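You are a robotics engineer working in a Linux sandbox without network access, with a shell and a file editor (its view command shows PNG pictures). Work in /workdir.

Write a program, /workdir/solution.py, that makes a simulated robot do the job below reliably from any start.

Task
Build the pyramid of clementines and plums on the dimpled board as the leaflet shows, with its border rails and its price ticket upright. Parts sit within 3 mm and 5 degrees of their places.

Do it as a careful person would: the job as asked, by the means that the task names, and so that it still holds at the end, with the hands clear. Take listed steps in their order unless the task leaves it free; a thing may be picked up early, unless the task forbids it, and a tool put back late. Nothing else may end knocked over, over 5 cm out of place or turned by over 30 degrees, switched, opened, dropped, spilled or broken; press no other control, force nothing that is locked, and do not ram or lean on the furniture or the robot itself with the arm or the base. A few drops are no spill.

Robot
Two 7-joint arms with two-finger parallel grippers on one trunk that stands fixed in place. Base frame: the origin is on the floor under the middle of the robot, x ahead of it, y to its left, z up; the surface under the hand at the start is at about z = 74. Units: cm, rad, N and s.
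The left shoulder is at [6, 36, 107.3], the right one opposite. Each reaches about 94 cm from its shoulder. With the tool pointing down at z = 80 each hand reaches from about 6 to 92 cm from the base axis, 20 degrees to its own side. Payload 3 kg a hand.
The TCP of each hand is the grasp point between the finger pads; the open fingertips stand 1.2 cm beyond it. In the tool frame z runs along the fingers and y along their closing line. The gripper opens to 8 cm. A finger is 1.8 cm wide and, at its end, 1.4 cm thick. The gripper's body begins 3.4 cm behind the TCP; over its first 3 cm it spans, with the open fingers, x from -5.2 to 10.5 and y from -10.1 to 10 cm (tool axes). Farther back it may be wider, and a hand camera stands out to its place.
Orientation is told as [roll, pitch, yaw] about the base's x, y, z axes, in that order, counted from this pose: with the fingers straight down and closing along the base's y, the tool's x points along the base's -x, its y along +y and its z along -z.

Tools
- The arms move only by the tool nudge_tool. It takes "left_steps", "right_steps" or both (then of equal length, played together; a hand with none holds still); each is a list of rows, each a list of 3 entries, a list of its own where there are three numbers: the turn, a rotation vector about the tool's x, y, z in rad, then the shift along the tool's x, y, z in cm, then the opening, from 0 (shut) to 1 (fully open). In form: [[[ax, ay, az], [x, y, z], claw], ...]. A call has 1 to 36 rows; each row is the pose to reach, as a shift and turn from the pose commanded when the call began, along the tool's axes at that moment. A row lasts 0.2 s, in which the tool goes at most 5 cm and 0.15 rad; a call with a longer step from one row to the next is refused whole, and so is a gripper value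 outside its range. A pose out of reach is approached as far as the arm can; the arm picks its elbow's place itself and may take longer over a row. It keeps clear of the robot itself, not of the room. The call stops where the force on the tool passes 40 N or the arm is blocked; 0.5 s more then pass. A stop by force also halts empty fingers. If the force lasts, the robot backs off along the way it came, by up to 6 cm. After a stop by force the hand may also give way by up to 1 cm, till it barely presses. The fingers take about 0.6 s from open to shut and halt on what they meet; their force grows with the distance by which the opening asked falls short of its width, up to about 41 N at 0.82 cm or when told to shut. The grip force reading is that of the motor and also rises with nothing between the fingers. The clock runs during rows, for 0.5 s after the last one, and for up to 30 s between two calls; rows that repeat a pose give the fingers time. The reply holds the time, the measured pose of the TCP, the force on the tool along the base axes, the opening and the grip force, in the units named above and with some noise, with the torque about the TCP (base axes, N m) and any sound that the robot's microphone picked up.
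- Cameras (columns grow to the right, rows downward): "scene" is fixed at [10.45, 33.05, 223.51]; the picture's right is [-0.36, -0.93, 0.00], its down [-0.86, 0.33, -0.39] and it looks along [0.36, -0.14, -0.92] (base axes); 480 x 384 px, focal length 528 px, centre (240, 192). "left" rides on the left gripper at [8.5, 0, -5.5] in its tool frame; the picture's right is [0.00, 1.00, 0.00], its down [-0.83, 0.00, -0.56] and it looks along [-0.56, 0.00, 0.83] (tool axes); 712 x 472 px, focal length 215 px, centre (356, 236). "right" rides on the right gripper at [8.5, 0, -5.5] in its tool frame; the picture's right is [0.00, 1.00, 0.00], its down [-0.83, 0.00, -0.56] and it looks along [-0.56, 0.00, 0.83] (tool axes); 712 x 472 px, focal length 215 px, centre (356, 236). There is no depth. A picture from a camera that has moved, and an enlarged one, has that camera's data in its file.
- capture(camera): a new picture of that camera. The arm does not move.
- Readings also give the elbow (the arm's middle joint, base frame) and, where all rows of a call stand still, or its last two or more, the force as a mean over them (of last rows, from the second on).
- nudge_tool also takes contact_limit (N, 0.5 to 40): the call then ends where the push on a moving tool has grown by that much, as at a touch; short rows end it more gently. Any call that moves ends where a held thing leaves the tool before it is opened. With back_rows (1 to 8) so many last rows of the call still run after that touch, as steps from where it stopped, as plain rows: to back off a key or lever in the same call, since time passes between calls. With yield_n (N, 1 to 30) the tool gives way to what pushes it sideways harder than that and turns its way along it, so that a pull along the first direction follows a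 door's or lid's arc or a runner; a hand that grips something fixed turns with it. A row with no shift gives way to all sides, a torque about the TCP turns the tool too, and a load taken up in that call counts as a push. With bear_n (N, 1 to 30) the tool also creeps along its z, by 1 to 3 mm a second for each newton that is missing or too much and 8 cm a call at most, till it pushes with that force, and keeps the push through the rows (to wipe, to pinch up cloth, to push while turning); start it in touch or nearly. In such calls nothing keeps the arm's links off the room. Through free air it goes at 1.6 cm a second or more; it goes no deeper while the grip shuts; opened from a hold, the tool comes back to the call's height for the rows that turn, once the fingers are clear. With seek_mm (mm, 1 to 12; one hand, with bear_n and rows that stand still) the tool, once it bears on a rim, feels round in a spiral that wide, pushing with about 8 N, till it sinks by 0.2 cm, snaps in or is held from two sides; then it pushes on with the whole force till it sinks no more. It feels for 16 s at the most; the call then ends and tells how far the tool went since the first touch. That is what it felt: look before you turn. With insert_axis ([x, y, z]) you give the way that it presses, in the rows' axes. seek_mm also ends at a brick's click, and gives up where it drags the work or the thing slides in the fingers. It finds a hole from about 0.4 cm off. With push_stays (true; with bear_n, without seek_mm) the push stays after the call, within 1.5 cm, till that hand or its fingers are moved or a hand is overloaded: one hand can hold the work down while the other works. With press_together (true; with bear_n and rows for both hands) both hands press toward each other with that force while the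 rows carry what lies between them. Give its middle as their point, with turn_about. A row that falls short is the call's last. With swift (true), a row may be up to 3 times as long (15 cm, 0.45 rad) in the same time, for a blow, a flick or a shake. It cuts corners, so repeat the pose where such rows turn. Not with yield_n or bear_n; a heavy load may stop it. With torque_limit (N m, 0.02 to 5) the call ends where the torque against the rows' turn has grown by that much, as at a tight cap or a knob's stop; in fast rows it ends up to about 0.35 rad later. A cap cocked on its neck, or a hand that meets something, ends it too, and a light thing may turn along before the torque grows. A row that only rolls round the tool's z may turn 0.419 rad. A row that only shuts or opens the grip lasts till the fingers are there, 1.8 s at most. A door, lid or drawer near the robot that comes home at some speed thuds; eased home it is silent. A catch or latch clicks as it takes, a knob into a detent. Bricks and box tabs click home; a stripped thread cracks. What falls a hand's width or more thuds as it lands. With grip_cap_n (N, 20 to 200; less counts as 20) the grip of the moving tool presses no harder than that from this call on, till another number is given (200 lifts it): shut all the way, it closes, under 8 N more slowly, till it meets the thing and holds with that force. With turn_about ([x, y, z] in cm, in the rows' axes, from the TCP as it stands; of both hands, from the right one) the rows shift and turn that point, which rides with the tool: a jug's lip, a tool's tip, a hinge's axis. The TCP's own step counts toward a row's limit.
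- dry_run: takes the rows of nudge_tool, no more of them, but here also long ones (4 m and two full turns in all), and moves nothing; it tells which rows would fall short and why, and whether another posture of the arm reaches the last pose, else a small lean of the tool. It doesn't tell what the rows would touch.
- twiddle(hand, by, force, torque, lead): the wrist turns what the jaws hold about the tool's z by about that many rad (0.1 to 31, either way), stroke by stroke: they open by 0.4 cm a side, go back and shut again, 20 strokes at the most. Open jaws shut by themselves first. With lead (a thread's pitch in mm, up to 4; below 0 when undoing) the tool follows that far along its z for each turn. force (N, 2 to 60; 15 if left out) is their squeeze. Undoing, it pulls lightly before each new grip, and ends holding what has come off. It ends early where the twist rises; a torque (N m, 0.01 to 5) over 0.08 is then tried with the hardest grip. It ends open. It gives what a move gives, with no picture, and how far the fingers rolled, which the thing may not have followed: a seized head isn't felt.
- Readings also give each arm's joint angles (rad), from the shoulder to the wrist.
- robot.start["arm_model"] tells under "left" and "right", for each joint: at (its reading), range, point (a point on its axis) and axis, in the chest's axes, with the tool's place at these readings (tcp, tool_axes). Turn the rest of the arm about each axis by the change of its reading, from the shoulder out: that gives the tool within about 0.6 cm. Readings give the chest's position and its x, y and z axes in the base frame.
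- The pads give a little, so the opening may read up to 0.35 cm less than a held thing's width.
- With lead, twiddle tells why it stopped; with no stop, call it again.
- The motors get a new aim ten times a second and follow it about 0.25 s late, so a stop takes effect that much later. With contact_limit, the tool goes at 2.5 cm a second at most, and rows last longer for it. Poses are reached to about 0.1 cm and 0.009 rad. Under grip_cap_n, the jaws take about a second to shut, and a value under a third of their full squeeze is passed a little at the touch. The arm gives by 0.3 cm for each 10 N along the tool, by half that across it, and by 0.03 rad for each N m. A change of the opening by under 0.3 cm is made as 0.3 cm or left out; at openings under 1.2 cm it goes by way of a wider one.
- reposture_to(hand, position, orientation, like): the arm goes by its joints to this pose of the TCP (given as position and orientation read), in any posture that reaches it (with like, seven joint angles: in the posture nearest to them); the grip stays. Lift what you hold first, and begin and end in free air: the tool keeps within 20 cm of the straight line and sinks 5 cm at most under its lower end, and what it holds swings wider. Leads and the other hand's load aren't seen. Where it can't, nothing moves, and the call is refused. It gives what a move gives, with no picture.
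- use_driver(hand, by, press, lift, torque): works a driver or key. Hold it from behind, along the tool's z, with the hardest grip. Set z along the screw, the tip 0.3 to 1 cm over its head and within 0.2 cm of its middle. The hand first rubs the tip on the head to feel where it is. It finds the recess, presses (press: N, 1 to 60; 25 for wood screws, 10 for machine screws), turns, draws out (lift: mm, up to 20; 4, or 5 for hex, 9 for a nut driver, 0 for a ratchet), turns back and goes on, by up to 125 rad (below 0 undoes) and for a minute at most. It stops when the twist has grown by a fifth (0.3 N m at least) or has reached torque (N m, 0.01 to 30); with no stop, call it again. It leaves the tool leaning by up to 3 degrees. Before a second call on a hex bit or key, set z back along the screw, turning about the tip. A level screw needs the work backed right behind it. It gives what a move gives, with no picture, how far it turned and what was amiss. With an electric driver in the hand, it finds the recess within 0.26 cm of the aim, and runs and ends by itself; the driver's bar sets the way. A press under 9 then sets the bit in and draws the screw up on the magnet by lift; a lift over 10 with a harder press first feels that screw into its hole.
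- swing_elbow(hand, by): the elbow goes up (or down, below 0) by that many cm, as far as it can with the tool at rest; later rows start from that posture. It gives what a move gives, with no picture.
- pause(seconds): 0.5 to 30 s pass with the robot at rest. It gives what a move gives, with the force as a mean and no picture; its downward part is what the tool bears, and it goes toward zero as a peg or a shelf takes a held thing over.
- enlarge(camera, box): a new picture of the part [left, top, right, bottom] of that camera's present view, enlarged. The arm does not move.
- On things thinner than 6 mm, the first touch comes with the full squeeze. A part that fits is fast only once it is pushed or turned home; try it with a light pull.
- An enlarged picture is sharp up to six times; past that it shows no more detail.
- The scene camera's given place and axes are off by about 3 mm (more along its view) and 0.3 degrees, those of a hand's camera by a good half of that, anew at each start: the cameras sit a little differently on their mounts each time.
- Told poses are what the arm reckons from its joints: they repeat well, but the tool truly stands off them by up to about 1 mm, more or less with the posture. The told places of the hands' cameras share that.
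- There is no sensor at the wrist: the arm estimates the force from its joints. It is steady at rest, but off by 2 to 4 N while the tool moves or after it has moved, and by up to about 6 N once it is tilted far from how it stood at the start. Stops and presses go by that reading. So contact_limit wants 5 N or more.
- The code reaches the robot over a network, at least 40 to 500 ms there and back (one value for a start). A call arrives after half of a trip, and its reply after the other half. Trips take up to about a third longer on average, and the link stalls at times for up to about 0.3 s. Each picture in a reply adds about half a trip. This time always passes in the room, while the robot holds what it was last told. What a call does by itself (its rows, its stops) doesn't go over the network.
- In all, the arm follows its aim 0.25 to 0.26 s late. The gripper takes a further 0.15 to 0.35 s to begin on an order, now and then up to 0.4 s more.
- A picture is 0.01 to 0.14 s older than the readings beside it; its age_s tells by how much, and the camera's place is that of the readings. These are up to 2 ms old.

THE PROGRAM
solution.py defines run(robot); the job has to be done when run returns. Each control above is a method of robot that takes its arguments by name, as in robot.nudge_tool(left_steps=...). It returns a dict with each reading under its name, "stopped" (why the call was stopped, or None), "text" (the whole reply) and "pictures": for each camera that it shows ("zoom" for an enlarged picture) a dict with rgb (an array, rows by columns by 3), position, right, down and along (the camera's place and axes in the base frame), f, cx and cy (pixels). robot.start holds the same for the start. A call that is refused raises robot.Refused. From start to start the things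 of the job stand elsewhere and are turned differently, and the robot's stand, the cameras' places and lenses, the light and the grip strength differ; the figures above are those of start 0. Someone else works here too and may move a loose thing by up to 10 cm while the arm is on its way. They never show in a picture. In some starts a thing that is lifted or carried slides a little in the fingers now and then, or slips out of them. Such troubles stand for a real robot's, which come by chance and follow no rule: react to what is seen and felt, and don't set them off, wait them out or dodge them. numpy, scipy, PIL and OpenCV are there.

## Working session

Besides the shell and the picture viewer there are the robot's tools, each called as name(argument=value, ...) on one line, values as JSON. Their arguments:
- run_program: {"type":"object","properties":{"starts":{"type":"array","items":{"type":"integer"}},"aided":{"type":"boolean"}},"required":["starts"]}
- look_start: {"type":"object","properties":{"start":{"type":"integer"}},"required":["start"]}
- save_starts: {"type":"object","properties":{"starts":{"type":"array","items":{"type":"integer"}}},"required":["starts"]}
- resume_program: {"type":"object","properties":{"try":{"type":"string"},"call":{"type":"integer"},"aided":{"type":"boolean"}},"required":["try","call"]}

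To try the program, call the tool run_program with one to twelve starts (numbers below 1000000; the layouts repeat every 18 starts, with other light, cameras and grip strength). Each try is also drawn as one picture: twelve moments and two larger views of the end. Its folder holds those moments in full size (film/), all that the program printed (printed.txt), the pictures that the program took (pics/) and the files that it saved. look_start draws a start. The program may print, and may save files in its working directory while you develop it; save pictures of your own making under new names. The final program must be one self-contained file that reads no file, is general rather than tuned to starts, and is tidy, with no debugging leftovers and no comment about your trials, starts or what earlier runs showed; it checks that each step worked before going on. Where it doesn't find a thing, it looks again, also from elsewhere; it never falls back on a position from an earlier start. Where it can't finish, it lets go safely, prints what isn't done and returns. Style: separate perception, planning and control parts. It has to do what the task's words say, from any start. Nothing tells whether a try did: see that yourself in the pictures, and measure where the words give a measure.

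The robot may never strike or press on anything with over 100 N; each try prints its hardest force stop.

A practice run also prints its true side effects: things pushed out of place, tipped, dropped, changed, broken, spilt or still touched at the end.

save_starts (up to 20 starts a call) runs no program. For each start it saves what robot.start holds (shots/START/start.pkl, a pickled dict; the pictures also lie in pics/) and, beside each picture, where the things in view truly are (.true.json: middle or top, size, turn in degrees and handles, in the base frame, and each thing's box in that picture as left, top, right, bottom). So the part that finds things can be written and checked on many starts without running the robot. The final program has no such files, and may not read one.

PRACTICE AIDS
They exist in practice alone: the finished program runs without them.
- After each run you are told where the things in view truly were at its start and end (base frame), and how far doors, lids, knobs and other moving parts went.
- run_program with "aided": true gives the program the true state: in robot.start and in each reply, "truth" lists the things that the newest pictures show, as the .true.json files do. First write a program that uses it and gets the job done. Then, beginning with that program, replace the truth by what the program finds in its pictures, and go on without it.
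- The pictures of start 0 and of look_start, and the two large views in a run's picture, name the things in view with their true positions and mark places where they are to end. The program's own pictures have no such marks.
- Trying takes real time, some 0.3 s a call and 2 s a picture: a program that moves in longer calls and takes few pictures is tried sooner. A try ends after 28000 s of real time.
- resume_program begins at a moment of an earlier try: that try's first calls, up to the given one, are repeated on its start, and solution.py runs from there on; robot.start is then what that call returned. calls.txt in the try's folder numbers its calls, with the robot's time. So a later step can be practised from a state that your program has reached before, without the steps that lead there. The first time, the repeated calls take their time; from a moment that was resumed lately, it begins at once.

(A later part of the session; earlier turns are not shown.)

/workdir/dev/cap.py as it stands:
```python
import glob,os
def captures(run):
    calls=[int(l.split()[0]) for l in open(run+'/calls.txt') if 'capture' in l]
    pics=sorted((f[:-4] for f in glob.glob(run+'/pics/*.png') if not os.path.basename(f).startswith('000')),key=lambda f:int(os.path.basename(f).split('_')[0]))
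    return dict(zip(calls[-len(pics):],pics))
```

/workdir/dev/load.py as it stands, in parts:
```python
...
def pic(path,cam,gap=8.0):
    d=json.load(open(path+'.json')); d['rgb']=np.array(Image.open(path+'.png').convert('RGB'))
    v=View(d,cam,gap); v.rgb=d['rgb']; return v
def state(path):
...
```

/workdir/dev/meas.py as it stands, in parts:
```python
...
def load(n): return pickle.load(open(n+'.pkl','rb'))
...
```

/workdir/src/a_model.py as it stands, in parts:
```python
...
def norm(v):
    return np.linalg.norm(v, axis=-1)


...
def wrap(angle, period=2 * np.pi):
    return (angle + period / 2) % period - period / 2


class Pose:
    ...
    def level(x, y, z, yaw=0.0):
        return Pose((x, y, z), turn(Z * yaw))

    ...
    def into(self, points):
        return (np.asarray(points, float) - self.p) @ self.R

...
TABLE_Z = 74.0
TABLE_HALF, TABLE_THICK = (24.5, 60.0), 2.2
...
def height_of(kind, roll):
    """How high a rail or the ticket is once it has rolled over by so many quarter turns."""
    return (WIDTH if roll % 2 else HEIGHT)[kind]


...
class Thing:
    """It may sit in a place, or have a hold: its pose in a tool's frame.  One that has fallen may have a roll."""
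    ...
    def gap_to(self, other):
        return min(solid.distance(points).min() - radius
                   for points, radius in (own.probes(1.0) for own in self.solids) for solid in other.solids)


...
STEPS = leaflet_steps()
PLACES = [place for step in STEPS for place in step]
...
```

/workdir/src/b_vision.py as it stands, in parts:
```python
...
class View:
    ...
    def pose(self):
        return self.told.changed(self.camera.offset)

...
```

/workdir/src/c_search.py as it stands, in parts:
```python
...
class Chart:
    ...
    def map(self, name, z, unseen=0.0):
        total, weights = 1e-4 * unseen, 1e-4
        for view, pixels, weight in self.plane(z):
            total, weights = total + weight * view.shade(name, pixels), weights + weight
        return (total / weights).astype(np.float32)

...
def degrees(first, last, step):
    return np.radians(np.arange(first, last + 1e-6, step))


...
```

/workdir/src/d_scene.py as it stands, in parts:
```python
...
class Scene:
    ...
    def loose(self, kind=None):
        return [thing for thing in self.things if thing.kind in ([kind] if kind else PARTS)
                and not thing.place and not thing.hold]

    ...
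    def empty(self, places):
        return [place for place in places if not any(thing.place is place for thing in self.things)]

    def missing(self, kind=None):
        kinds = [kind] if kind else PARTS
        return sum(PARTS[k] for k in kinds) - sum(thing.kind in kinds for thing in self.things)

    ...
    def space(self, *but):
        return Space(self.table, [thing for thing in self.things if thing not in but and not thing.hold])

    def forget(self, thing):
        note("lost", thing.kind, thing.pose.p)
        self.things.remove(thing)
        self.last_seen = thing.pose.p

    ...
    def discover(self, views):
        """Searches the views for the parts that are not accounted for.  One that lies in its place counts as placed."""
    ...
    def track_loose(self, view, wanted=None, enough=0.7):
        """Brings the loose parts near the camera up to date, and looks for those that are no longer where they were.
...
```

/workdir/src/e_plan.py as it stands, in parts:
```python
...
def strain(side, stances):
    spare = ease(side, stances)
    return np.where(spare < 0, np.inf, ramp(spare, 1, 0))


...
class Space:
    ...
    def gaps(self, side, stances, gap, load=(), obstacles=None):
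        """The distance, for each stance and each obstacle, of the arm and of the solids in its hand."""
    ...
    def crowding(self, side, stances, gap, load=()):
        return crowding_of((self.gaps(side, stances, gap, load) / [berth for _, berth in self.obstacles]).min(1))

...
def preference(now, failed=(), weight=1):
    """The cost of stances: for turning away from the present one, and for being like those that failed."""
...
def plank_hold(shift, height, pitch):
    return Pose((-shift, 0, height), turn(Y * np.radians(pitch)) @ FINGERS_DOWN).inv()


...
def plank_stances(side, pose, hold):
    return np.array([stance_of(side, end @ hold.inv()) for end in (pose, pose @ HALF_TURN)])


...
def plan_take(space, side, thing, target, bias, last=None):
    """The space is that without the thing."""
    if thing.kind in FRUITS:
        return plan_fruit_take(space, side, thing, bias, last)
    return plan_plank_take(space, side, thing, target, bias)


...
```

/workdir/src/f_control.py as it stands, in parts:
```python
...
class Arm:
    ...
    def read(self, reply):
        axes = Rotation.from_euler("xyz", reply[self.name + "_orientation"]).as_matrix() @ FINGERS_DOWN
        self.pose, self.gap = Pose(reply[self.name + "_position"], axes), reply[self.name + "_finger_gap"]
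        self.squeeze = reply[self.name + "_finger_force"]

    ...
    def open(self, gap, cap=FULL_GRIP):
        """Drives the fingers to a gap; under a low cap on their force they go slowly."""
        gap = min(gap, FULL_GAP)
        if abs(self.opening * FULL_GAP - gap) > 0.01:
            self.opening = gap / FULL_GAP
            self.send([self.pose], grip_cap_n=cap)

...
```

```bash
cd /workdir && cat dev/load.py; ls runs/059_start336 | tr '\n' ' '; sed -n '/^\[8[0-9] /,/^\[13[0-9] /p' runs/059_start336/log.txt | cut -c1-170 | head -50; grep -n "^def \|^class \|    def " src/e_plan.py src/d_scene.py src/c_search.py | cut -c1-150
```

```text
import pickle,glob,numpy as np
np.set_printoptions(precision=2,suppress=True,linewidth=200)
src=''.join(open(f).read() for f in sorted(glob.glob('/workdir/src/*.py')))
def note(*a): print(*a)
exec(compile(src,'solution','exec'),globals())
from PIL import Image
_View=View
def View(d,cam,gap): return _View(d,cam,told_pose(d)@CAMERA_MOUNT.inv(),gap)
def survey(i):
    D=pickle.load(open(glob.glob(f'/workdir/runs/*_start{i}/survey.pkl')[0],'rb'))
    cams={'L':Camera(),'R':Camera()}
    V={k:View(D[k],cams[k[0]],8.0) for k in D}
    for k in V: V[k].rgb=D[k]['rgb']
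    T={(t['name'],tuple(t['centre'])):t for k in D for t in D[k]['truth']}
    import json
    for c in ['scene','left','right']:
        for t in json.load(open(f'/workdir/shots/{i}/pics/000_{c}.true.json'))['things']: T[(t['name'],tuple(t['centre']))]=t
    return V,cams,list(T.values())
def draw(view,things,scale=2,box=None,reach=0.2):
    im=cv2.resize(view.rgb,None,fx=scale,fy=scale,interpolation=cv2.INTER_CUBIC)
    for t in things:
        s=Sighting(t,view,things,reach)
        if not s.count: continue
        px=view.project(s.points);m=s.misses(Pose(),view.pose)
        for p,w,e in zip(px,s.weights,m):
            c=(0,255,0) if w>.5 and abs(e)<.9 else (255,0,0)
            q=np.round((p+.5)*scale-.5).astype(int); im[q[1]:q[1]+1+(scale>1),q[0]:q[0]+1+(scale>1)]=c
    return im[::-1,::-1]
import json
def pic(path,cam,gap=8.0):
    d=json.load(open(path+'.json')); d['rgb']=np.array(Image.open(path+'.png').convert('RGB'))
    v=View(d,cam,gap); v.rgb=d['rgb']; return v
def state(path):
    d=pickle.load(open(path,'rb')); s=Scene(); s.table=Thing("table",Pose(*d["table"]))
    for k,p,R,pl in d["things"]:
        t=Thing(k,Pose(p,R)); t.place=None if pl is None else PLACES[pl]; s.things.append(t)
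    for t,r in zip(s.things,d.get("rolls",[])): t.roll=r
    s.last_seen=d.get("last")
    s.leaflet=[t for t in s.things if t.kind=="leaflet"][0]; s.board=[t for t in s.things if t.kind=="board"][0]
    cams={}
    for n,(o,b) in zip(('left','right'),d['cams']):
        cams[n]=Camera(); cams[n].offset,cams[n].balance=o,b
    return s,cams
def look(run,n):
    import sys; sys.path.insert(0,'/workdir/dev')
    from cap import captures
    run='/workdir/runs/'+run; f=open(run+'/looks.pkl','rb')
    while True:
        d=pickle.load(f)
        if d['n']>=n: break
    pickle.dump(d,open('/tmp/_s.pkl','wb')); s,cams=state('/tmp/_s.pkl')
    for t,h in zip(s.things,d['holds']): t.hold=h and Pose(*h)
    return s,pic(captures(run)[d['n']],cams[d['arm']],d['gap'])
def looks(run):
    f=open('/workdir/runs/'+run+'/looks.pkl','rb')
    while True:
        try: yield pickle.load(f)
        except EOFError: return
calls.txt film film.png log.txt looks.pkl pics printed.txt solution.py state_025.pkl state_045.pkl state_057.pkl state_072.pkl state_092.pkl state_096.pkl state_114.pkl state_131.pkl state_148.pkl state_163.pkl state_179.pkl state_197.pkl state_212.pkl state_228.pkl state_247.pkl state_265.pkl state_280.pkl state_296.pkl state_312.pkl state_332.pkl state_349.pkl state_375.pkl [80 194]  put [9.4 0.  2.2] [52.3   0.93 78.66] yaw 177 lean [0. 0.] gap 2.7 hold [-1.5   0.    2.45] cost 0.38
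[84 202]   held 0.92 [-0.    0.06  0.05] [-0.01 -0.03  0.24]
[84 202]  put [9.4 0.  2.2] [52.3   1.01 78.54] yaw 177 lean [ 0. -0.] gap 2.7 hold [-1.5   0.06  2.4 ] cost 0.01
[86 203]   held 0.99 [0.06 0.01 0.04] [-0.    0.15 -0.  ]
[89 211]   held 0.99 [-0.08 -0.02 -0.  ] [ 0.   -0.48 -0.09]
[89 211]   seated [0.05 0.04 0.09] 0.38
[92 215]   sits white rail 1.0 1.0 0.16 0.09
[92 215] == placed 3 setbacks 0 missing 0
[92 215]  seize white rail [ 58.   -38.35  76.45] yaw 83 lean [ 0. -0.] gap 4.0 hold [-0.3   0.    2.45] cost 0.80
[96 224]   loose white rail 0.08 True [0.63 0.01 0.  ]
[96 224] lost white rail [ 58.67 -38.04  74.  ]
[96 224] found [('white rail', [55.3, -29.4, 74.0], 0)]
[96 224] == placed 3 setbacks 1 missing 0
[96 224]  seize white rail [ 55.12 -30.89  76.45] yaw 84 lean [ 0. -0.] gap 4.0 hold [-1.5   0.    2.45] cost 0.48
[99 230]   loose white rail 1.0 True [0.04 0.04 0.  ]
[101 235]   gripped 1.93 45.3 [0.03 0.04 0.09]
[102 237]  put [-9.4  0.   2.2] [50.02 19.87 78.56] yaw -2 lean [0. 0.] gap 2.7 hold [-1.5   0.    2.45] cost 0.38
[106 247]   held 0.97 [ 0.07 -0.1  -0.07] [0.01 0.44 0.14]
[106 247]  put [-9.4  0.   2.2] [49.95 19.94 78.76] yaw -2 lean [ 0. -0.] gap 2.7 hold [-1.57 -0.1   2.52] cost 0.00
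[108 249]   held 0.94 [-0.    0.01 -0.05] [-0.    0.13 -0.04]
[111 257]   held 1.0 [-0.02 -0.    0.01] [ 0.   -0.21 -0.06]
[111 257]   seated [ 0.05 -0.01  0.  ] 0.39
[114 260]   sits white rail 1.0 1.0 0.07 0.08
[114 260] == placed 4 setbacks 0 missing 0
[114 260]  seize clementine [54.18 30.01 77.77] yaw -45 lean [0. 0.] gap 7.2 hold [0.  0.  0.5] cost 0.29
[121 284]   gripped 4.61 15.5 [-0.02 -0.   -0.03]
[122 285]  put [ 0.   -5.6   4.31] [45.59 10.64 78.94] yaw -17 lean [0. 0.] gap 5.6 hold [0.  0.  0.5] cost 0.36
[131 300] == placed 5 setbacks 0 missing 0
src/e_plan.py:9:def stance_axes(stances):
src/e_plan.py:14:def stance_pose(stance):
src/e_plan.py:18:def bearing(side, points):
src/e_plan.py:22:def stance_of(side, pose):
src/e_plan.py:30:def moved(stances, shift):
src/e_plan.py:34:def drawn_back(stances, distance):
src/e_plan.py:38:def between(a, b, step, turn_step):
src/e_plan.py:44:def arm_balls(side, stances):
src/e_plan.py:57:def ease(side, stances):
src/e_plan.py:65:def strain(side, stances):
src/e_plan.py:70:def crowding_of(share):
src/e_plan.py:75:class Space:
src/e_plan.py:80:    def __init__(self, table, things):
src/e_plan.py:93:    def gaps(self, side, stances, gap, load=(), obstacles=None):
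src/e_plan.py:118:    def crowding(self, side, stances, gap, load=()):
src/e_plan.py:121:    def near_wall(self, side, a, b, gap, load=()):
src/e_plan.py:124:    def route(self, side, start, goal, gap, load=()):
src/e_plan.py:135:        def shortfall(stances):
src/e_plan.py:161:    def detours(self, side, stance):
src/e_plan.py:171:    def way_out(self, point):
src/e_plan.py:190:class Move:
src/e_plan.py:194:    def __init__(self, stance, way, gap, hold, cost, end=None):
src/e_plan.py:199:def best_stance(space, side, stances, costs, gap, bound=np.inf):
src/e_plan.py:217:def preference(now, failed=(), weight=1):
src/e_plan.py:219:    def cost(stances):
src/e_plan.py:226:def attitudes(first_yaw, leans, ways):
src/e_plan.py:233:def round_stances(centre, rows, inside):
src/e_plan.py:239:def plan_fruit_take(space, side, fruit, bias, last=None):
src/e_plan.py:244:    def best_of(rows, gap, price, bound):
src/e_plan.py:270:def thread_in(space, side, fruit, seed):
src/e_plan.py:280:    def stations(rows):
src/e_plan.py:286:    def shares(rows):
src/e_plan.py:294:    def misfit(rows):
src/e_plan.py:297:    def slopes(row):
src/e_plan.py:309:def plank_hold(shift, height, pitch):
src/e_plan.py:313:def plank_holds(kind, roll=0):
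src/e_plan.py:329:def plank_stances(side, pose, hold):
src/e_plan.py:333:def plan_plank_take(space, side, plank, target, bias):
src/e_plan.py:351:def plan_take(space, side, thing, target, bias, last=None):
src/e_plan.py:358:def plan_put(space, side, thing, hold, target, bias):
src/e_plan.py:372:def plan_hand_over(side, plank):
src/e_plan.py:386:def plan_pull(table, leaflet, board, places, limit):
src/e_plan.py:398:def roomier_pose(space, side, ticket, holder):
src/e_plan.py:400:    def free(pose):
src/e_plan.py:404:    def cost(pose):
src/e_plan.py:415:def plan_swivel(space, side, ticket, holder, bias):
src/e_plan.py:436:def plan_slide(space, side, ticket, on_tray, bias):
src/e_plan.py:444:    def room(points):
src/e_plan.py:448:    def cost(shift):
src/d_scene.py:12:class Scene:
src/d_scene.py:13:    def __init__(self):
src/d_scene.py:17:    def loose(self, kind=None):
src/d_scene.py:21:    def placed(self):
src/d_scene.py:24:    def beside_board(self):
src/d_scene.py:27:    def empty(self, places):
src/d_scene.py:30:    def missing(self, kind=None):
src/d_scene.py:34:    def on_board(self, thing):
src/d_scene.py:37:    def holders_of(self, thing):
src/d_scene.py:42:    def space(self, *but):
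src/d_scene.py:45:    def forget(self, thing):
src/d_scene.py:50:    def felt_nothing(self, thing):
src/d_scene.py:56:    def seat(self, thing, place):
src/d_scene.py:59:    def move_board(self, pose):
src/d_scene.py:64:    def find_setting(self, views):
src/d_scene.py:74:    def refine_setting(self, views):
src/d_scene.py:79:    def locate_board(self, views):
src/d_scene.py:84:    def find_board(self, view):
src/d_scene.py:95:    def discover(self, views):
src/d_scene.py:120:    def track_board(self, view):
src/d_scene.py:133:    def track_held(self, thing, view):
src/d_scene.py:157:    def track_loose(self, view, wanted=None, enough=0.7):
src/d_scene.py:179:    def seen_at(self, place, views, but):
src/d_scene.py:189:    def evidence(self, place, views, but):
src/d_scene.py:196:    def sits(self, place, views, but=None):
src/d_scene.py:200:    def inspect(self, views):
src/c_search.py:11:class Chart:
src/c_search.py:14:    def __init__(self, views, low, high, cell, solids=()):
src/c_search.py:19:    def plane(self, z):
src/c_search.py:30:    def map(self, name, z, unseen=0.0):
src/c_search.py:36:    def pits(self, z, radius):
src/c_search.py:41:    def correlate(self, image, groups, yaw=0.0):
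src/c_search.py:50:    def match(self, layers, yaws, z, count=1, apart=1.5):
src/c_search.py:65:def patch(x, y, step=0.25):
src/c_search.py:70:def frame(x, y, inner, outer, step=0.25):
src/c_search.py:76:def ring(radius):
src/c_search.py:81:def disc(radius):
src/c_search.py:86:def degrees(first, last, step):
src/c_search.py:90:def find_table(views):
src/c_search.py:104:def set_balance(view, table):
src/c_search.py:118:def table_chart(views, table, cell=0.25, solids=()):
src/c_search.py:123:def find_leaflet(views, table):
src/c_search.py:140:def fit_board(pose, places, views, others, freedom=NEAR_A_LEVEL):
src/c_search.py:147:def find_board(views, table, others, places, headings):
src/c_search.py:167:def in_sight(thing, view, others):
src/c_search.py:173:def could_lie(rail, others):
src/c_search.py:182:def fit_rail(kind, pose, rolls, views, others):
src/c_search.py:194:def find_rails(kind, count, views, table, others, fallen):
src/c_search.py:212:def face_of(part, eye):
src/c_search.py:222:def colour_share(part, views, others):
src/c_search.py:234:def find_fruits(kind, count, views, table, others, fallen):
src/c_search.py:254:def find_ticket(views, table, others, enough):
src/c_search.py:274:def match_text(chart, levels, yaws):
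src/c_search.py:287:def fit_flat_ticket(ticket, views, others):
src/c_search.py:297:def find_flat_ticket(views, table, others):
src/c_search.py:304:def tray_share(view, points, things):
```

```bash
cd /workdir && sed -n 75,125p src/e_plan.py; sed -n 196,226p src/e_plan.py; sed -n 305,385p src/e_plan.py; sed -n 92,119p src/d_scene.py; sed -n 165,211p src/c_search.py
```

```text
class Space:
    """What the arm has to keep clear of, each solid with the berth that it should be given."""

    FAR = 4.0

    def __init__(self, table, things):
        depth, width = TABLE_HALF
        room = [(Box.span(both(99), both(99), (-9, 0)), 1.4), (Box.span((depth, 99), both(99), (0, 99)), 1.4)]
        for side in (-1, 1):
            room += [(Box.span((-depth - 15, depth), (side * (width + 2), side * 99), (0, 12)), 1.6),
                     (Box.span((depth - 16, depth), (side * (width + 1), side * 99), (0, 30)), 1.6)]
        self.obstacles = [(solid.placed(table.pose), berth) for solid, berth in room]
        for thing in things:
            berth = 1.6 if thing.kind == "leaflet" else 0.5 if thing.place or thing.kind == "board" else 0.9
            self.obstacles += [(solid, berth) for solid in thing.solids]
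        self.table, self.things = table, things
        self.leaflet = next(thing for thing in things if thing.kind == "leaflet")

    def gaps(self, side, stances, gap, load=(), obstacles=None):
        """The distance, for each stance and each obstacle, of the arm and of the solids in its hand."""
        boxes = finger_solids(gap) + HAND_BODY + HAND_FITTINGS + [part for part in load if isinstance(part, Box)]
        parts = boxes + [part for part in load if isinstance(part, Ball)]
        wire = np.concatenate([box.wire(0.7) for box in boxes])
        tcp, axes = stances[:, :3], stance_axes(stances)
        _, centres, radii = arm_balls(side, stances)
        middle = tcp - 5 * axes[:, :, 2]
        span = norm(wire + 5 * Z).max() + self.FAR
        gaps = []
        for solid, _ in obstacles or self.obstacles:
            least = np.minimum((solid.distance(centres) - radii).min(1), self.FAR)
            near = solid.distance(middle) < span
            if near.any():
                probes, radius = solid.probes()
                probes = (probes - tcp[near, None]) @ axes[near]
                found = [part.distance(probes).min(1) - radius for part in parts]
                if isinstance(solid, Box):
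                    turned = axes[near].transpose(0, 2, 1)
                    found.append(solid.distance(tcp[near, None] + wire @ turned).min(1))
                    found += [solid.distance(tcp[near] + ball.centre @ turned) - ball.radius for ball in parts[len(boxes):]]
                least[near] = np.minimum(least[near], np.min(found, axis=0))
            gaps.append(least)
        return np.stack(gaps, 1)

    def crowding(self, side, stances, gap, load=()):
        return crowding_of((self.gaps(side, stances, gap, load) / [berth for _, berth in self.obstacles]).min(1))

    def near_wall(self, side, a, b, gap, load=()):
        return self.gaps(side, between(a, b, 1.5, 0.1), gap, load, self.obstacles[1:2]).min() < 2.0

    def route(self, side, start, goal, gap, load=()):
        """Stances that lead to the goal over the things on the table, or None."""
        self.gap, self.hold, self.cost = gap, hold, cost


def best_stance(space, side, stances, costs, gap, bound=np.inf):
    """The index and cost of the best stance under the bound, with the room on the way in and out counted in."""
    stations = [(stances, 1.0), (drawn_back(stances, APPROACH), 0.4), (moved(stances, Z * APPROACH), 0.3),
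                (drawn_back(stances, APPROACH / 2), 0.2)]
    costs = costs + np.max([strain(side, station) for station, _ in stations], axis=0)
    best, order = None, np.argsort(costs)
    for first in range(0, len(order), 32):
        batch = order[first:first + 32]
        for station, weight in stations:
            batch = batch[costs[batch] < bound]
            if len(batch):
                costs[batch] += weight * space.crowding(side, station[batch], gap)
        if len(batch) and costs[batch].min() < bound:
            best = batch[np.argmin(costs[batch])]
            bound = costs[best]
    return best, bound


def preference(now, failed=(), weight=1):
    """The cost of stances: for turning away from the present one, and for being like those that failed."""
    def cost(stances):
        change = norm(stances[:, 3:] - now[3:])
        likeness = sum(ramp(norm((stances - stance) * [0.1, 0.1, 0.1, 1, 2, 2]), 0.7, 0.2) for stance in failed)
        return weight * 0.12 * change + 0.2 * (change > 0.06) + 1.5 * likeness
    return cost


def attitudes(first_yaw, leans, ways):
    cost = 1.0 + 2 * norm(row[1:3]) + crowding_of(shares(row[None]).min()) + strain(side, way).max()
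    return Move(way[0], [way[-1], way[4]], gap, Pose(row[3:6]), cost)


def plank_hold(shift, height, pitch):
    return Pose((-shift, 0, height), turn(Y * np.radians(pitch)) @ FINGERS_DOWN).inv()


def plank_holds(kind, roll=0):
    """Ways to hold a rail or the ticket, each with its price: shifted along it, higher, pitched about the closing line.
    The best ones give the camera a view of a rail's end.  One that has rolled over must leave room for the other hand."""
    if kind == "ticket" and roll:
        heights, shifts, pitches = (FINGER_TIP,), (HANDS_APART[kind] / 2,), (0,)
    elif kind == "ticket":
        heights, shifts, pitches = (TICKET_TOP - 0.3,), (0, -1.2, 1.2), (0, -10, 10, -20, 20)
    elif roll:
        heights, shifts, pitches = height_of(kind, roll) + np.array([-0.2, 0.1]), (6.5, 5.3, 4.1), (0,)
    else:
        heights, shifts, pitches = (RAIL_TOP - 0.35, RAIL_TOP), (1.5, 0.3, 3.5, -1.8, -3.5, -5.5), (0, -12, 12, -24, 24)
    holds = [(plank_hold(shift, height, pitch), 0.3 * (j + k) + abs(pitch) / 12)
             for j, height in enumerate(heights) for k, shift in enumerate(shifts) for pitch in pitches]
    return sorted(holds, key=lambda option: option[1])


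def plank_stances(side, pose, hold):
    return np.array([stance_of(side, end @ hold.inv()) for end in (pose, pose @ HALF_TURN)])


def plan_plank_take(space, side, plank, target, bias):
    """A rail or the ticket has to be taken in such a way that it can then be put at the target, unless it changes hands.
    For a flat ticket the fingertips go right down to what it lies on, so the room is judged a little above that."""
    move, pose = None, plank.pose.levelled() if plank.flat else plank.pose
    for hold, price in plank_holds(plank.kind, plank.roll):
        if price >= (move.cost if move else HOPELESS):
            break
        put = None if plank.roll else plan_put(space, side, plank, hold, target, bias)
        later, stances = put.cost if put else 0, plank_stances(side, pose, hold)
        for spare, extra in ((2.0, 0), (1.2, 0.2), (0.7, 0.6)) if put or plank.roll else ():
            costs, gap = price + extra + later + bias(stances), plank.width + spare
            best, cost = best_stance(space, side, moved(stances, Z * SKIM * plank.flat), costs, gap,
                                     move.cost if move else 2 * HOPELESS)
            if best is not None and cost - later < HOPELESS:
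                move = Move(stances[best], [moved(stances[best], Z * APPROACH)], gap, hold, cost)
    return move


def plan_take(space, side, thing, target, bias, last=None):
    """The space is that without the thing."""
    if thing.kind in FRUITS:
        return plan_fruit_take(space, side, thing, bias, last)
    return plan_plank_take(space, side, thing, target, bias)


def plan_put(space, side, thing, hold, target, bias):
    """How to put down a part that is held so.  Where the fingers have no room, a fruit is let go a little higher."""
    gap, hover = max(thing.width + 0.7, 2.2), 2.8 if thing.kind == "ticket" else APPROACH
    if thing.kind in FRUITS:
        stances = round_stances(target.p, attitudes(target.yaw, (16,), 8), hold.p)
        drops = np.repeat((0.1, 0.4, 0.7, 1.0, 1.4, 1.9, 2.4), len(stances))
        stances = moved(np.tile(stances, (7, 1)), np.outer(drops, Z))
        costs = drops + 1.5 * norm(stances[:, 4:])
    else:
        stances, costs = plank_stances(side, target.shifted(Z * SKIM * thing.flat), hold), 0
    best, cost = best_stance(space, side, stances, costs + bias(stances), gap, HOPELESS)
    return None if best is None else Move(stances[best], [moved(stances[best], Z * hover)], gap, hold, cost)


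def plan_hand_over(side, plank):
    """The hands meet at a right angle, with their cameras turned away from each other.  Returns the stance of the
    hand that gives the plank, the move of the one that takes it, and the roll that the plank has for that one."""
    options, height = [], plank.width
    hold = plank_hold(HANDS_APART[plank.kind] + plank.hold.p[0], height - 0.35, 0)
    for yaw in (0, np.pi):
        give = round_stances(MEETING_POINT, [(-side * yaw, 0, -side * np.pi / 4)], plank.hold.out(Z * plank.height / 2))[0]
        take = round_stances(MEETING_POINT, [(side * (np.pi - yaw), 0, side * np.pi / 4)], hold.out(Z * height / 2))[0]
        _, y, z = ((stance_pose(take) @ hold).inv() @ stance_pose(give) @ plank.hold @ rolled(plank.kind, plank.roll)).R[:, 2]
        move = Move(take, [drawn_back(take, 20), drawn_back(take, APPROACH)], RAIL_TOP + 2.5, hold, -z)
        options.append((give, move, round(np.arctan2(-y, z) / (np.pi / 2)) % 4))
    return min(options, key=lambda option: round(option[1].cost))


        self.move_board(pose)
        return True

    def discover(self, views):
        """Searches the views for the parts that are not accounted for.  One that lies in its place counts as placed."""
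        fallen = self.last_seen is not None
        known = len(self.things)
        for kind in FRUITS:
            if self.missing(kind):
                self.things += find_fruits(kind, self.missing(kind), views, self.table, self.things, fallen)
        for kind in RAILS:
            if self.missing(kind):
                self.things += find_rails(kind, self.missing(kind), views, self.table, self.things, fallen)
        note("found", [(t.kind, t.pose.p.round(1).tolist(), t.roll) for t in self.things[known:]][:3])
        if self.missing("ticket"):
            others = [thing for thing in self.things if thing.kind != "holder"]
            found = find_ticket(views, self.table, others, min(0.4 + 0.2 * self.false_tickets, 0.9))
            self.things = others + found if found else self.things
        for place in self.empty(PLACES):
            for thing in self.loose(place.kind):
                if place.miss(self.board, thing.pose)[0] < 1.2 and not thing.roll and self.sits(place, views, thing):
                    self.seat(thing, place)
            if place.kind not in FRUITS and self.missing(place.kind) and self.empty([place]) and self.sits(place, views):
                self.things.append(Thing(place.kind, self.board.pose))
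                self.seat(self.things[-1], place)
        if self.missing("ticket") and fallen:
            self.things += filter(None, [find_flat_ticket(views, self.table, self.things)])



def in_sight(thing, view, others):
    """The share of the thing's edges that a view shows."""
    points = thing.pose.out(edges_from(thing, view.pose.p)[:, 0])
    return view.sees(points, solids_of(others, thing)).mean()


def could_lie(rail, others):
    """Whether a rail rests on the table or the board, and runs through neither the board nor the leaflet nor another rail."""
    foot = rail.pose.out(np.linspace(-RAIL_BODY, RAIL_BODY, 9)[:, None] * X)
    solids = solids_of(other for other in others if other.kind in RAILS + ("board", "leaflet"))
    board = solids_of(other for other in others if other.kind == "board")
    rests = abs(foot[:, 2].min() - TABLE_Z) < 0.6 or any(solid.distance(foot).min() < 1.6 for solid in board)
    return rests and all(solid.distance(foot + Z * rail.height / 2).min() > 0.3 for solid in solids)


def fit_rail(kind, pose, rolls, views, others):
    """The rail at about this pose, with the one of the rolls that fits best, or None."""
    options = []
    for roll in rolls:
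        rail = Thing(kind, pose, roll)
        support = refit(rail, views, others, freedom_of(rail), RAIL_NUDGES, (1.0,) + REACHES)
        margin = support - (0.55 if not roll and pose.p[2] == TABLE_Z else 0.8)
        if margin > 0 and could_lie(rail, others) and max(in_sight(rail, view, others) for view in views) > 0.45:
            options.append((support + 0.2 * margin, rail))
    return max(options, key=lambda option: option[0])[1] if options else None


def find_rails(kind, count, views, table, others, fallen):
    """Up to count rails of a kind, besides those among the others.  A fallen one may have rolled over or lie on something."""
    chart = table_chart(views, table, solids=[s for other in others if other.kind == "leaflet" for s in other.solids])
    found = []
    for level, rolls in itertools.product((0, 1.3, 2.6, 4.6), ((0, 2), (1, 3))) if fallen else [(0, (0,))]:
        foot, top, side = TABLE_Z + level, height_of(kind, rolls[0]), height_of(kind, rolls[0] + 1) / 2
        length, holes = (RAIL_HALF, top) if kind == "white rail" and not rolls[0] else (RAIL_BODY, top / 2)
        bar = [(patch(both(length - 0.2), both(side - 0.2)), 1), (frame(both(RAIL_HALF), both(side), 0.4, 1.0), -0.6)]
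        layers = [(chart.map(kind, foot + top), bar),
                  (chart.pits(foot + holes, HOLE_R * 1.1), [(np.array([[-PEG_AT, 0], [PEG_AT, 0]]), 0.3 * (not rolls[0]))])]
        for score, pose in chart.match(layers, degrees(0, 178, 2), foot, count + 4, 2.5):
            if score > 0.55 and all(rail.solids[0].distance(pose.p + Z) > 0.3 for rail in others + found if rail.kind == kind):
                found += filter(None, [fit_rail(kind, pose, rolls, views, others + found)])
            if len(found) == count:
                return found
    return found
```

```bash
cd /workdir && cat > dev/r336.py <<'E'
exec(open('/workdir/dev/load.py').read())
import sys,time; sys.path.insert(0,'/workdir/dev')
from cap import captures
C=captures('/workdir/runs/058_start336')
for n in (117,119,121,131):
    s,cams=state('/workdir/runs/059_start336/state_092.pkl')
    s.forget(s.loose('white rail')[0])
    v=pic(C[n],cams['right'],8.0)
    s.track_loose(v); s.discover([v])
    print(n,[(t.kind,t.pose.p,round(np.degrees(t.pose.yaw)),t.roll) for t in s.loose('white rail')], s.missing())
    for t in s.loose('white rail'):
        place=s.empty(STEPS[1])[0]; target=s.board.pose@place.pose
        for side in (-1,1):
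            t0=time.time(); m=plan_take(s.space(t),side,t,target,preference(np.array([50,-30,95,0,0,0.])))
            print('  ',side,m and (m.stance,m.cost),round(time.time()-t0,1))
print(s.table.pose.p,np.degrees(s.table.pose.yaw),TABLE_HALF,[(t.kind,t.pose.p) for t in s.things if t.kind not in('clementine',)])
E
python3 dev/r336.py 2>&1 | cut -c1-900
```

```text
lost white rail [ 58.04 -38.06  74.  ]
found []
  sits white rail 0.0 1.0 7.944109290391274e-15 0.0
117 [] 1
lost white rail [ 58.04 -38.06  74.  ]
found [('white rail', [54.0, -37.2, 74.0], 3)]
119 [('white rail', array([ 54.04, -37.23,  74.  ]), 76, 3)] 0
   -1 None 0.1
   1 None 0.0
lost white rail [ 58.04 -38.06  74.  ]
found [('white rail', [54.0, -37.3, 74.0], 3)]
121 [('white rail', array([ 54.03, -37.28,  74.  ]), 76, 3)] 0
   -1 None 0.1
   1 None 0.0
lost white rail [ 58.04 -38.06  74.  ]
found [('white rail', [54.1, -37.3, 74.0], 3)]
131 [('white rail', array([ 54.05, -37.26,  74.  ]), 76, 3)] 0
   -1 None 0.1
   1 None 0.0
[59.93 10.96 74.  ] 0.09851481405839127 (24.5, 60.0) [('leaflet', array([69.26, 10.97, 74.  ])), ('board', array([51.17, 10.42, 73.91])), ('plum', array([ 76.2 , -26.37,  76.66])), ('plum', array([ 66.47, -41.84,  76.34])), ('plum', array([ 58.97, -12.06,  76.3 ])), ('plum', array([ 75.51, -14.44,  76.5 ])), ('green rail', array([41.77, 10.77, 76.11])), ('green rail', array([60.56, 10.08, 76.11])), ('white rail', array([50.82,  1.03, 76.11])), ('ticket', array([69.64, 48.77, 74.6 ])), ('holder', array([69.64, 48.77, 74.  ])), ('white rail', array([ 54.05, -37.26,  74.  ]))]
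```

```bash
cd /workdir && sed -n 1,74p src/e_plan.py; cat >> dev/r336.py <<'E'
t=s.loose('white rail')[0]; sp=s.space(t)
for sh in (6.5,5.3,4.1,2,0,-2,-4.1,-6.5):
    h=plank_hold(sh,height_of(t.kind,t.roll)-0.2,0); st=plank_stances(-1,t.pose,h)
    g=sp.gaps(-1,st,t.width+1.2)
    print(sh,st[:,:2].ravel(),np.degrees(st[:,3]),'strain',strain(-1,st),'gap',g.min(1),g.argmin(1),'crowd',sp.crowding(-1,st,t.width+1.2))
E
python3 dev/r336.py 2>&1 | tail -8 | cut -c1-300; grep -n "HANDS_APART\|MEETING_POINT\|^HOPELESS\|HAND_BODY =\|HAND_FITTINGS =" -A0 src/*.py | cut -c1-220
```

```text
# ======================================================================================================
# Planning: stances of the hand, the room around the arm, and routes
# ======================================================================================================
# A stance is (x, y, z, yaw, lean x, lean y): fingers down, turned by yaw, then pointing towards the lean.
# A side is 1 for the left arm and -1 for the right one.

def stance_axes(stances):
    stances = np.asarray(stances, float)
    return turn(stances[..., 5:6] * X - stances[..., 4:5] * Y) @ turn(stances[..., 3:4] * Z) @ FINGERS_DOWN


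def stance_pose(stance):
    return Pose(stance[:3], stance_axes(stance))


def bearing(side, points):
    return np.arctan2(points[..., 1] - side * SHOULDER[1], points[..., 0] - SHOULDER[0])


def stance_of(side, pose):
    """The stance of a tool pose, with the yaw as the wrist gets there."""
    lean = unit(pose.R[:2, 2]) * np.arccos(np.clip(-pose.R[2, 2], -1, 1))
    yaw = Pose(pose.p, turn([-lean[1], lean[0], 0]) @ pose.R @ FINGERS_DOWN).yaw
    middle = bearing(side, pose.p) + side * WRIST_TURN.mean()
    return np.array([*pose.p, middle + wrap(yaw - middle), *lean])


def moved(stances, shift):
    return stances + np.concatenate(np.broadcast_arrays(shift, np.zeros(3)), -1)


def drawn_back(stances, distance):
    return moved(stances, -distance * stance_axes(stances)[..., 2])


def between(a, b, step, turn_step):
    """Stances from just after a up to b."""
    count = int(max(norm(b[:3] - a[:3]) / step, norm(b[3:] - a[3:]) / turn_step)) + 1
    return a + np.outer(np.arange(1, count + 1) / count, b - a)


def arm_balls(side, stances):
    """The wrist's middle, and the centres and radii of balls that cover the wrist and the forearm."""
    tcp, along = stances[:, :3], stance_axes(stances)[:, :, 2]
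    ahead = unit((tcp - WRIST_BACK * along - SHOULDER * [1, side, 1]) * [1, 1, 0])
    forearm = unit(ahead - 0.5 * Z)
    across = unit(forearm - along * (forearm * along).sum(-1, keepdims=True))
    wrist, inwards = tcp - WRIST_BACK * along - WRIST_ASIDE * across, side * np.cross(along, across)
    balls = [(tcp - back * along, 4.6) for back in (12.5, 15, 17.5, 20, 23, 26)]
    balls += [(wrist + 4.4 * across, 5.0), (wrist, 5.6), (wrist + 4 * inwards, 5.6), (wrist + 8 * inwards, 5.4),
              (wrist + 7 * inwards - 7 * forearm, 5.0), (wrist - 16 * forearm, 7.0)]
    return wrist, np.stack([centre for centre, _ in balls], 1), np.array([radius for _, radius in balls])


def ease(side, stances):
    """1 or more where the arm is at ease, falling to 0 at the end of its reach."""
    stretch = norm(arm_balls(side, stances)[0] - SHOULDER * [1, side, 1])
    twist = side * (stances[:, 3] - bearing(side, stances))
    return np.min([(stretch - STRETCH[0]) / 3, (STRETCH[1] - stretch) / 2,
                   (twist - WRIST_TURN[0]) / 0.3, (WRIST_TURN[1] - twist) / 0.3], axis=0)


def strain(side, stances):
    spare = ease(side, stances)
    return np.where(spare < 0, np.inf, ramp(spare, 1, 0))


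def crowding_of(share):
    """0 with a full share of the berth, growing as it shrinks, and fast once a touch is likely."""
    return 5 * np.maximum(1 - share, 0) ** 2 + 60 * np.maximum(0.15 - share, 0)


6.5 [ 52.46 -43.56  55.64 -30.96] [  75.81 -104.19] strain [ 0. inf] gap [-3.39  0.55] [2 0] crowd [184.95   1.84]
5.3 [ 52.75 -42.4   55.35 -32.12] [  75.81 -104.19] strain [ 0. inf] gap [-2.41  0.55] [2 0] crowd [130.73   1.84]
4.1 [ 53.05 -41.24  55.06 -33.29] [  75.81 -104.19] strain [ 0. inf] gap [-1.25  0.55] [2 0] crowd [71.55  1.84]
2 [ 53.56 -39.2   54.54 -35.32] [  75.81 -104.19] strain [0.   0.88] gap [0.55 0.55] [0 0] crowd [1.84 1.84]
0 [ 54.05 -37.26  54.05 -37.26] [  75.81 -104.19] strain [0.   0.75] gap [0.55 0.55] [0 0] crowd [1.84 1.84]
-2 [ 54.54 -35.32  53.56 -39.2 ] [  75.81 -104.19] strain [0.   0.61] gap [0.55 0.55] [0 0] crowd [1.84 1.84]
-4.1 [ 55.06 -33.29  53.05 -41.24] [  75.81 -104.19] strain [0.   0.47] gap [0.55 0.55] [0 0] crowd [1.84 1.84]
-6.5 [ 55.64 -30.96  52.46 -43.56] [  75.81 -104.19] strain [0.  0.3] gap [0.55 0.55] [0 0] crowd [1.84 1.84]
src/a_model.py:277:HAND_BODY = [Box.span(both(2.1), both(9.4), (-4.3, -3.3)), Box.span(both(2.2), both(10.1), (-11.0, -4.2))]
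--
src/a_model.py:279:HAND_FITTINGS = [Box.span(both(1.6), both(9.3), (-13.6, -11.0)), Box.span((-5.3, 0), both(1.8), (-8.2, -4.3)),
--
src/e_plan.py:184:HOPELESS = 16.0
--
src/e_plan.py:187:MEETING_POINT, HANDS_APART = np.array([46.0, 0.0, 98.0]), {"green rail": 8.2, "white rail": 8.2, "ticket": 5.8}
--
src/e_plan.py:317:        heights, shifts, pitches = (FINGER_TIP,), (HANDS_APART[kind] / 2,), (0,)
--
src/e_plan.py:376:    hold = plank_hold(HANDS_APART[plank.kind] + plank.hold.p[0], height - 0.35, 0)
--
src/e_plan.py:378:        give = round_stances(MEETING_POINT, [(-side * yaw, 0, -side * np.pi / 4)], plank.hold.out(Z * plank.height / 2))[0]
src/e_plan.py:379:        take = round_stances(MEETING_POINT, [(side * (np.pi - yaw), 0, side * np.pi / 4)], hold.out(Z * height / 2))[0]
```

```bash
cd /workdir && grep -n "WRIST_TURN =\|WRIST_TURN,\|^STRETCH\|RAIL_BODY\b.*=" src/a_model.py src/e_plan.py | head; sed -n 183,197p src/e_plan.py; sed -n '/^class Thing/,/^class Place/p' src/a_model.py | head -90; nproc
cat > dev/fallen.py <<'E'
exec(open('/workdir/dev/load.py').read())
import sys,multiprocessing as mp
def note(*a): pass
def cases(run,count=60):
    rng=np.random.default_rng(abs(hash(run[-2:]))%1000 if 0 else int(run.split('start')[1]))
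    files=sorted(glob.glob(run+'/state_*.pkl'))[:6]
    n=0
    for _ in range(count*20):
        f=files[rng.integers(len(files))]
        s,_=state(f); d=pickle.load(open(f,'rb')); vac=[Pose(*v) for v in d['vac']]
        step=next((st for st in STEPS[:2] if s.empty(st)),None)
        if step is None: continue
        place=min(s.empty(step),key=lambda p:s.board.pose.out(p.pose.p)[0]); target=s.board.pose@place.pose
        rails=s.loose(place.kind)
        if not rails: continue
        r=min(rails,key=lambda t:norm(t.pose.p-target.p)); s.things.remove(r); vac.append(r.pose)
        u=rng.uniform(0,1)**2; p=r.pose.p+u*(target.p-r.pose.p)+rng.normal(0,3,3)
        yaw=r.pose.yaw+u*wrap(target.yaw-r.pose.yaw,np.pi)+rng.normal(0,0.25)
        t=Thing(r.kind,Pose.level(p[0],p[1],TABLE_Z,yaw),int(rng.choice([0,1,3,2],p=[.3,.3,.3,.1])))
        if min(t.gap_to(o) for o in s.things)<0.05 or (np.abs(s.table.pose.into(t.pose.p)[:2])>np.array(TABLE_HALF)-2).any(): continue
        s.things.append(t); n+=1
        yield s,t,target,vac
        if n==count: return
def job(run):
    out=[]
    for s,t,target,vac in cases(run):
        ms=[plan_take(s.space(t),side,t,target,preference(np.array([50,30*side,95,0,0,0.]))) for side in (-1,1)]
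        out.append((t.roll,min([m.cost for m in ms if m] or [99]),*t.pose.p[:2],np.degrees(t.pose.yaw),min(t.gap_to(o) for o in s.things if o is not t)))
    return out
RUNS=sorted(glob.glob('/workdir/runs/034_*'))+sorted(glob.glob('/workdir/runs/048_*'))[1:]
if __name__=='__main__':
    R=mp.Pool(4).map(job,RUNS)
    for run,o in zip(RUNS,R): o=np.array(o); print(run[-8:],len(o),'none',(o[:,1]==99).sum(),end='; ')
    A=np.concatenate(R); print()
    for name,m in (('upright',A[:,0]==0),('rolled',A[:,0]>0)):
        a=A[m]; print(name,len(a),'none',(a[:,1]==99).mean(),'>8',(a[:,1]>8).mean(),'none with gap>1.5',((a[:,1]==99)&(a[:,5]>1.5)).mean())
    print(A[A[:,1]==99][:25])
E
time OMP_NUM_THREADS=1 python3 dev/fallen.py
```

```text
src/a_model.py:157:RAIL_HALF, RAIL_BODY, RAIL_SIDE, RAIL_TOP, HOLE_R = 10.6, 8.3, 1.0, 2.8, 0.46
src/a_model.py:283:WRIST_BACK, WRIST_ASIDE, STRETCH, WRIST_TURN = 20.7, 8.8, (23.0, 71.0), np.radians((-197, 107))
APPROACH = 4.5
HOPELESS = 16.0
LONGEST_PULL = 4.2
SKIM = 0.7
MEETING_POINT, HANDS_APART = np.array([46.0, 0.0, 98.0]), {"green rail": 8.2, "white rail": 8.2, "ticket": 5.8}


class Move:
    """A stance at which the fingers open to gap or shut from it; hold is the part's pose in the tool frame.
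    The way leads there; from its last stance, the gate, the hand looks at its work.  It may drag the part to an end."""

    def __init__(self, stance, way, gap, hold, cost, end=None):
        self.stance, self.way, self.gate, self.end = stance, way, way[-1], end
        self.gap, self.hold, self.cost = gap, hold, cost

class Thing:
    """It may sit in a place, or have a hold: its pose in a tool's frame.  One that has fallen may have a roll."""

    def __init__(self, kind, pose, roll=0):
        self.kind, self.pose, self.roll = kind, pose, roll
        self.place = self.hold = None

    @property
    def width(self):
        return height_of(self.kind, self.roll + 1)

    @property
    def height(self):
        return height_of(self.kind, self.roll)

    @property
    def flat(self):
        return self.kind == "ticket" and self.roll % 2 == 1

    def solids_at(self, pose):
        return [solid.placed(pose @ rolled(self.kind, self.roll) if self.roll else pose) for solid in SOLIDS[self.kind]]

    @property
    def solids(self):
        return self.solids_at(self.pose)

    def gap_to(self, other):
        return min(solid.distance(points).min() - radius
                   for points, radius in (own.probes(1.0) for own in self.solids) for solid in other.solids)


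def solids_of(things, but=None):
    return [solid for thing in things if thing is not but for solid in thing.solids]


class Place:
2
_start45 60 none 10; _start46 60 none 3; _start47 60 none 6; _start48 60 none 5; _start49 60 none 5; _start50 60 none 0; _start51 60 none 1; _start53 60 none 5; _start55 60 none 2; _start56 60 none 5; _start57 60 none 5; _start62 60 none 2; start324 60 none 11; start325 60 none 0; start326 60 none 3; start327 60 none 5; start328 60 none 2; start329 60 none 3; start330 60 none 2; 
upright 360 none 0.09722222222222222 >8 0.10555555555555556 none with gap>1.5 0.019444444444444445
rolled 780 none 0.05128205128205128 >8 0.057692307692307696 none with gap>1.5 0.0038461538461538464
[[  0.    99.    49.31 -21.58  93.73   0.51]
 [  3.    99.    44.01 -16.54  96.39   0.48]
 [  3.    99.    56.07 -10.11 141.52   0.41]
 [  0.    99.    49.67 -17.72  88.32   0.81]
 [  3.    99.    49.05 -18.62  88.92   0.91]
 [  3.    99.    54.11 -22.08  94.26   0.28]
 [  0.    99.    49.8  -17.04  84.25   0.43]
 [  0.    99.    47.49 -14.85  78.07   1.4 ]
 [  3.    99.    56.96 -10.35 141.7    0.61]
 [  0.    99.    67.5    2.54  86.59   0.22]
 [  0.    99.    42.35 -19.38 101.78   5.4 ]
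 [  0.    99.    44.02 -14.7   94.91   0.69]
 [  0.    99.    41.14 -18.19 102.15   4.31]
 [  0.    99.    48.19 -22.02 100.45   1.48]
 [  0.    99.    43.41 -20.14  83.24   0.87]
 [  0.    99.    41.06 -25.16  78.91   3.97]
 [  0.    99.    43.31 -27.84 112.32   3.73]
 [  0.    99.    40.   -22.53  92.91   3.51]
 [  0.    99.    44.4  -24.84 129.83   0.63]
 [  1.    99.    48.46 -15.6   97.38   0.76]
 [  0.    99.    49.65 -18.77  93.34   0.6 ]
 [  0.    99.    48.89 -14.79  87.9    0.32]
 [  3.    99.    47.99 -14.39  91.35   1.32]
 [  0.    99.    48.81 -12.94  88.96   0.6 ]
 [  2.    99.    60.4  -10.22  71.72   1.6 ]]
real	3m47.430s
user	7m21.500s
sys	0m0.323s
```

```bash
cd /workdir && grep -h -A6 "lost .* rail" runs/0[234]*/log.txt | grep "lost .* rail\|found \[('[gw]" | sed 's/^\[[0-9 ]*\] //' | awk '/^lost/{printf "\n%s ",$0} /^found/{printf "-> %s",$0}' | sed 's/lost //; s/found //; s/ rail//g' | cut -c1-100 | head -60
cat > dev/fallen2.py <<'E'
exec(open('/workdir/dev/fallen.py').read().split("if __name__")[0])
def pack(s,t,target,vac):
    return dict(table=(s.table.pose.p,s.table.pose.R),things=[(x.kind,x.pose.p,x.pose.R,PLACES.index(x.place) if x.place else None) for x in s.things],rolls=[x.roll for x in s.things],cams=[],
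      vac=[(v.p,v.R) for v in vac],target=(target.p,target.R))
def job2(run):
    return [pack(s,t,target,vac) for s,t,target,vac in cases(run) if not any(plan_take(s.space(t),side,t,target,preference(np.array([50,30*side,95,0,0,0.]))) for side in (-1,1))]
R=mp.Pool(2).map(job2,RUNS); R=[c for r in R for c in r]; pickle.dump(R,open('/workdir/dev/noplan.pkl','wb')); print(len(R))
E
OMP_NUM_THREADS=1 python3 dev/fallen2.py
```

```text
green [ 51.94 -17.92  78.53] -> [('green', [51.9, -17.9, 74.0])]
green [ 39.03 -15.89  75.06] -> [('green', [39.3, -21.7, 74.0])]
white [ 43.12 -15.8   78.5 ] 
white [ 57.5  -27.85  78.35] -> [('white', [57.6, -27.9, 74.0])]
green [ 52.05 -18.16  74.  ] -> [('green', [57.7, -23.0, 74.0], 0)]
green [ 47.71 -36.88  74.  ] -> [('green', [51.8, -40.7, 74.0], 0)]
green [ 38.98 -14.93  74.  ] -> [('green', [42.7, -19.9, 74.0], 2)]
green [ 42.85 -18.75  74.  ] -> [('green', [42.4, -21.3, 74.0], 0)]
green [ 30.63 -25.51  79.24] -> [('green', [29.8, -28.2, 74.0], 0)]
white [ 41.41 -33.75  74.  ] -> [('white', [41.0, -28.4, 74.0], 0)]
green [ 54.42 -33.49  78.49] -> [('green', [54.5, -33.7, 74.0], 0)]
green [ 67.66 -32.82  82.04] -> [('green', [67.6, -33.1, 74.0], 0)]
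green [ 67.58 -33.07  82.02] -> [('green', [67.8, -33.0, 74.0], 0)]
green [ 40.12 -19.96  74.  ] -> [('green', [40.2, -26.3, 74.0], 0)]
white [ 52.05 -26.69  78.89] -> [('white', [54.6, -28.2, 74.0], 1)]
green [ 44.37 -25.53  85.76] 
green [ 56.43 -45.54  84.84] -> [('green', [55.5, -45.4, 74.0], 3)]
white [ 52.82 -18.18  81.95] -> [('white', [53.2, -22.0, 74.0], 0)]
green [ 47.18 -16.07  74.  ] -> [('green', [39.4, -16.9, 74.0], 0)]
green [ 39.36 -16.96  78.44] -> [('green', [39.4, -17.3, 74.0], 0)]
white [ 60.02 -19.3   74.  ] -> [('white', [49.2, -19.1, 74.0], 0)]
green [ 29.42 -30.81  78.48] -> [('green', [29.8, -30.7, 74.0], 0)]
green [ 54.14 -34.08  74.  ] -> [('green', [54.3, -39.1, 74.0], 0)]
green [ 45.98 -42.76  78.38] -> [('green', [45.8, -42.8, 74.0], 0)]
green [ 52.75 -25.77  74.  ] -> [('green', [53.3, -32.3, 74.0], 0)]
green [ 52.26 -20.84  74.  ] -> [('green', [48.7, -27.4, 74.0], 0)]
white [59.66 -9.81 74.  ] -> [('white', [62.0, -9.5, 74.0], 0)]
75
```

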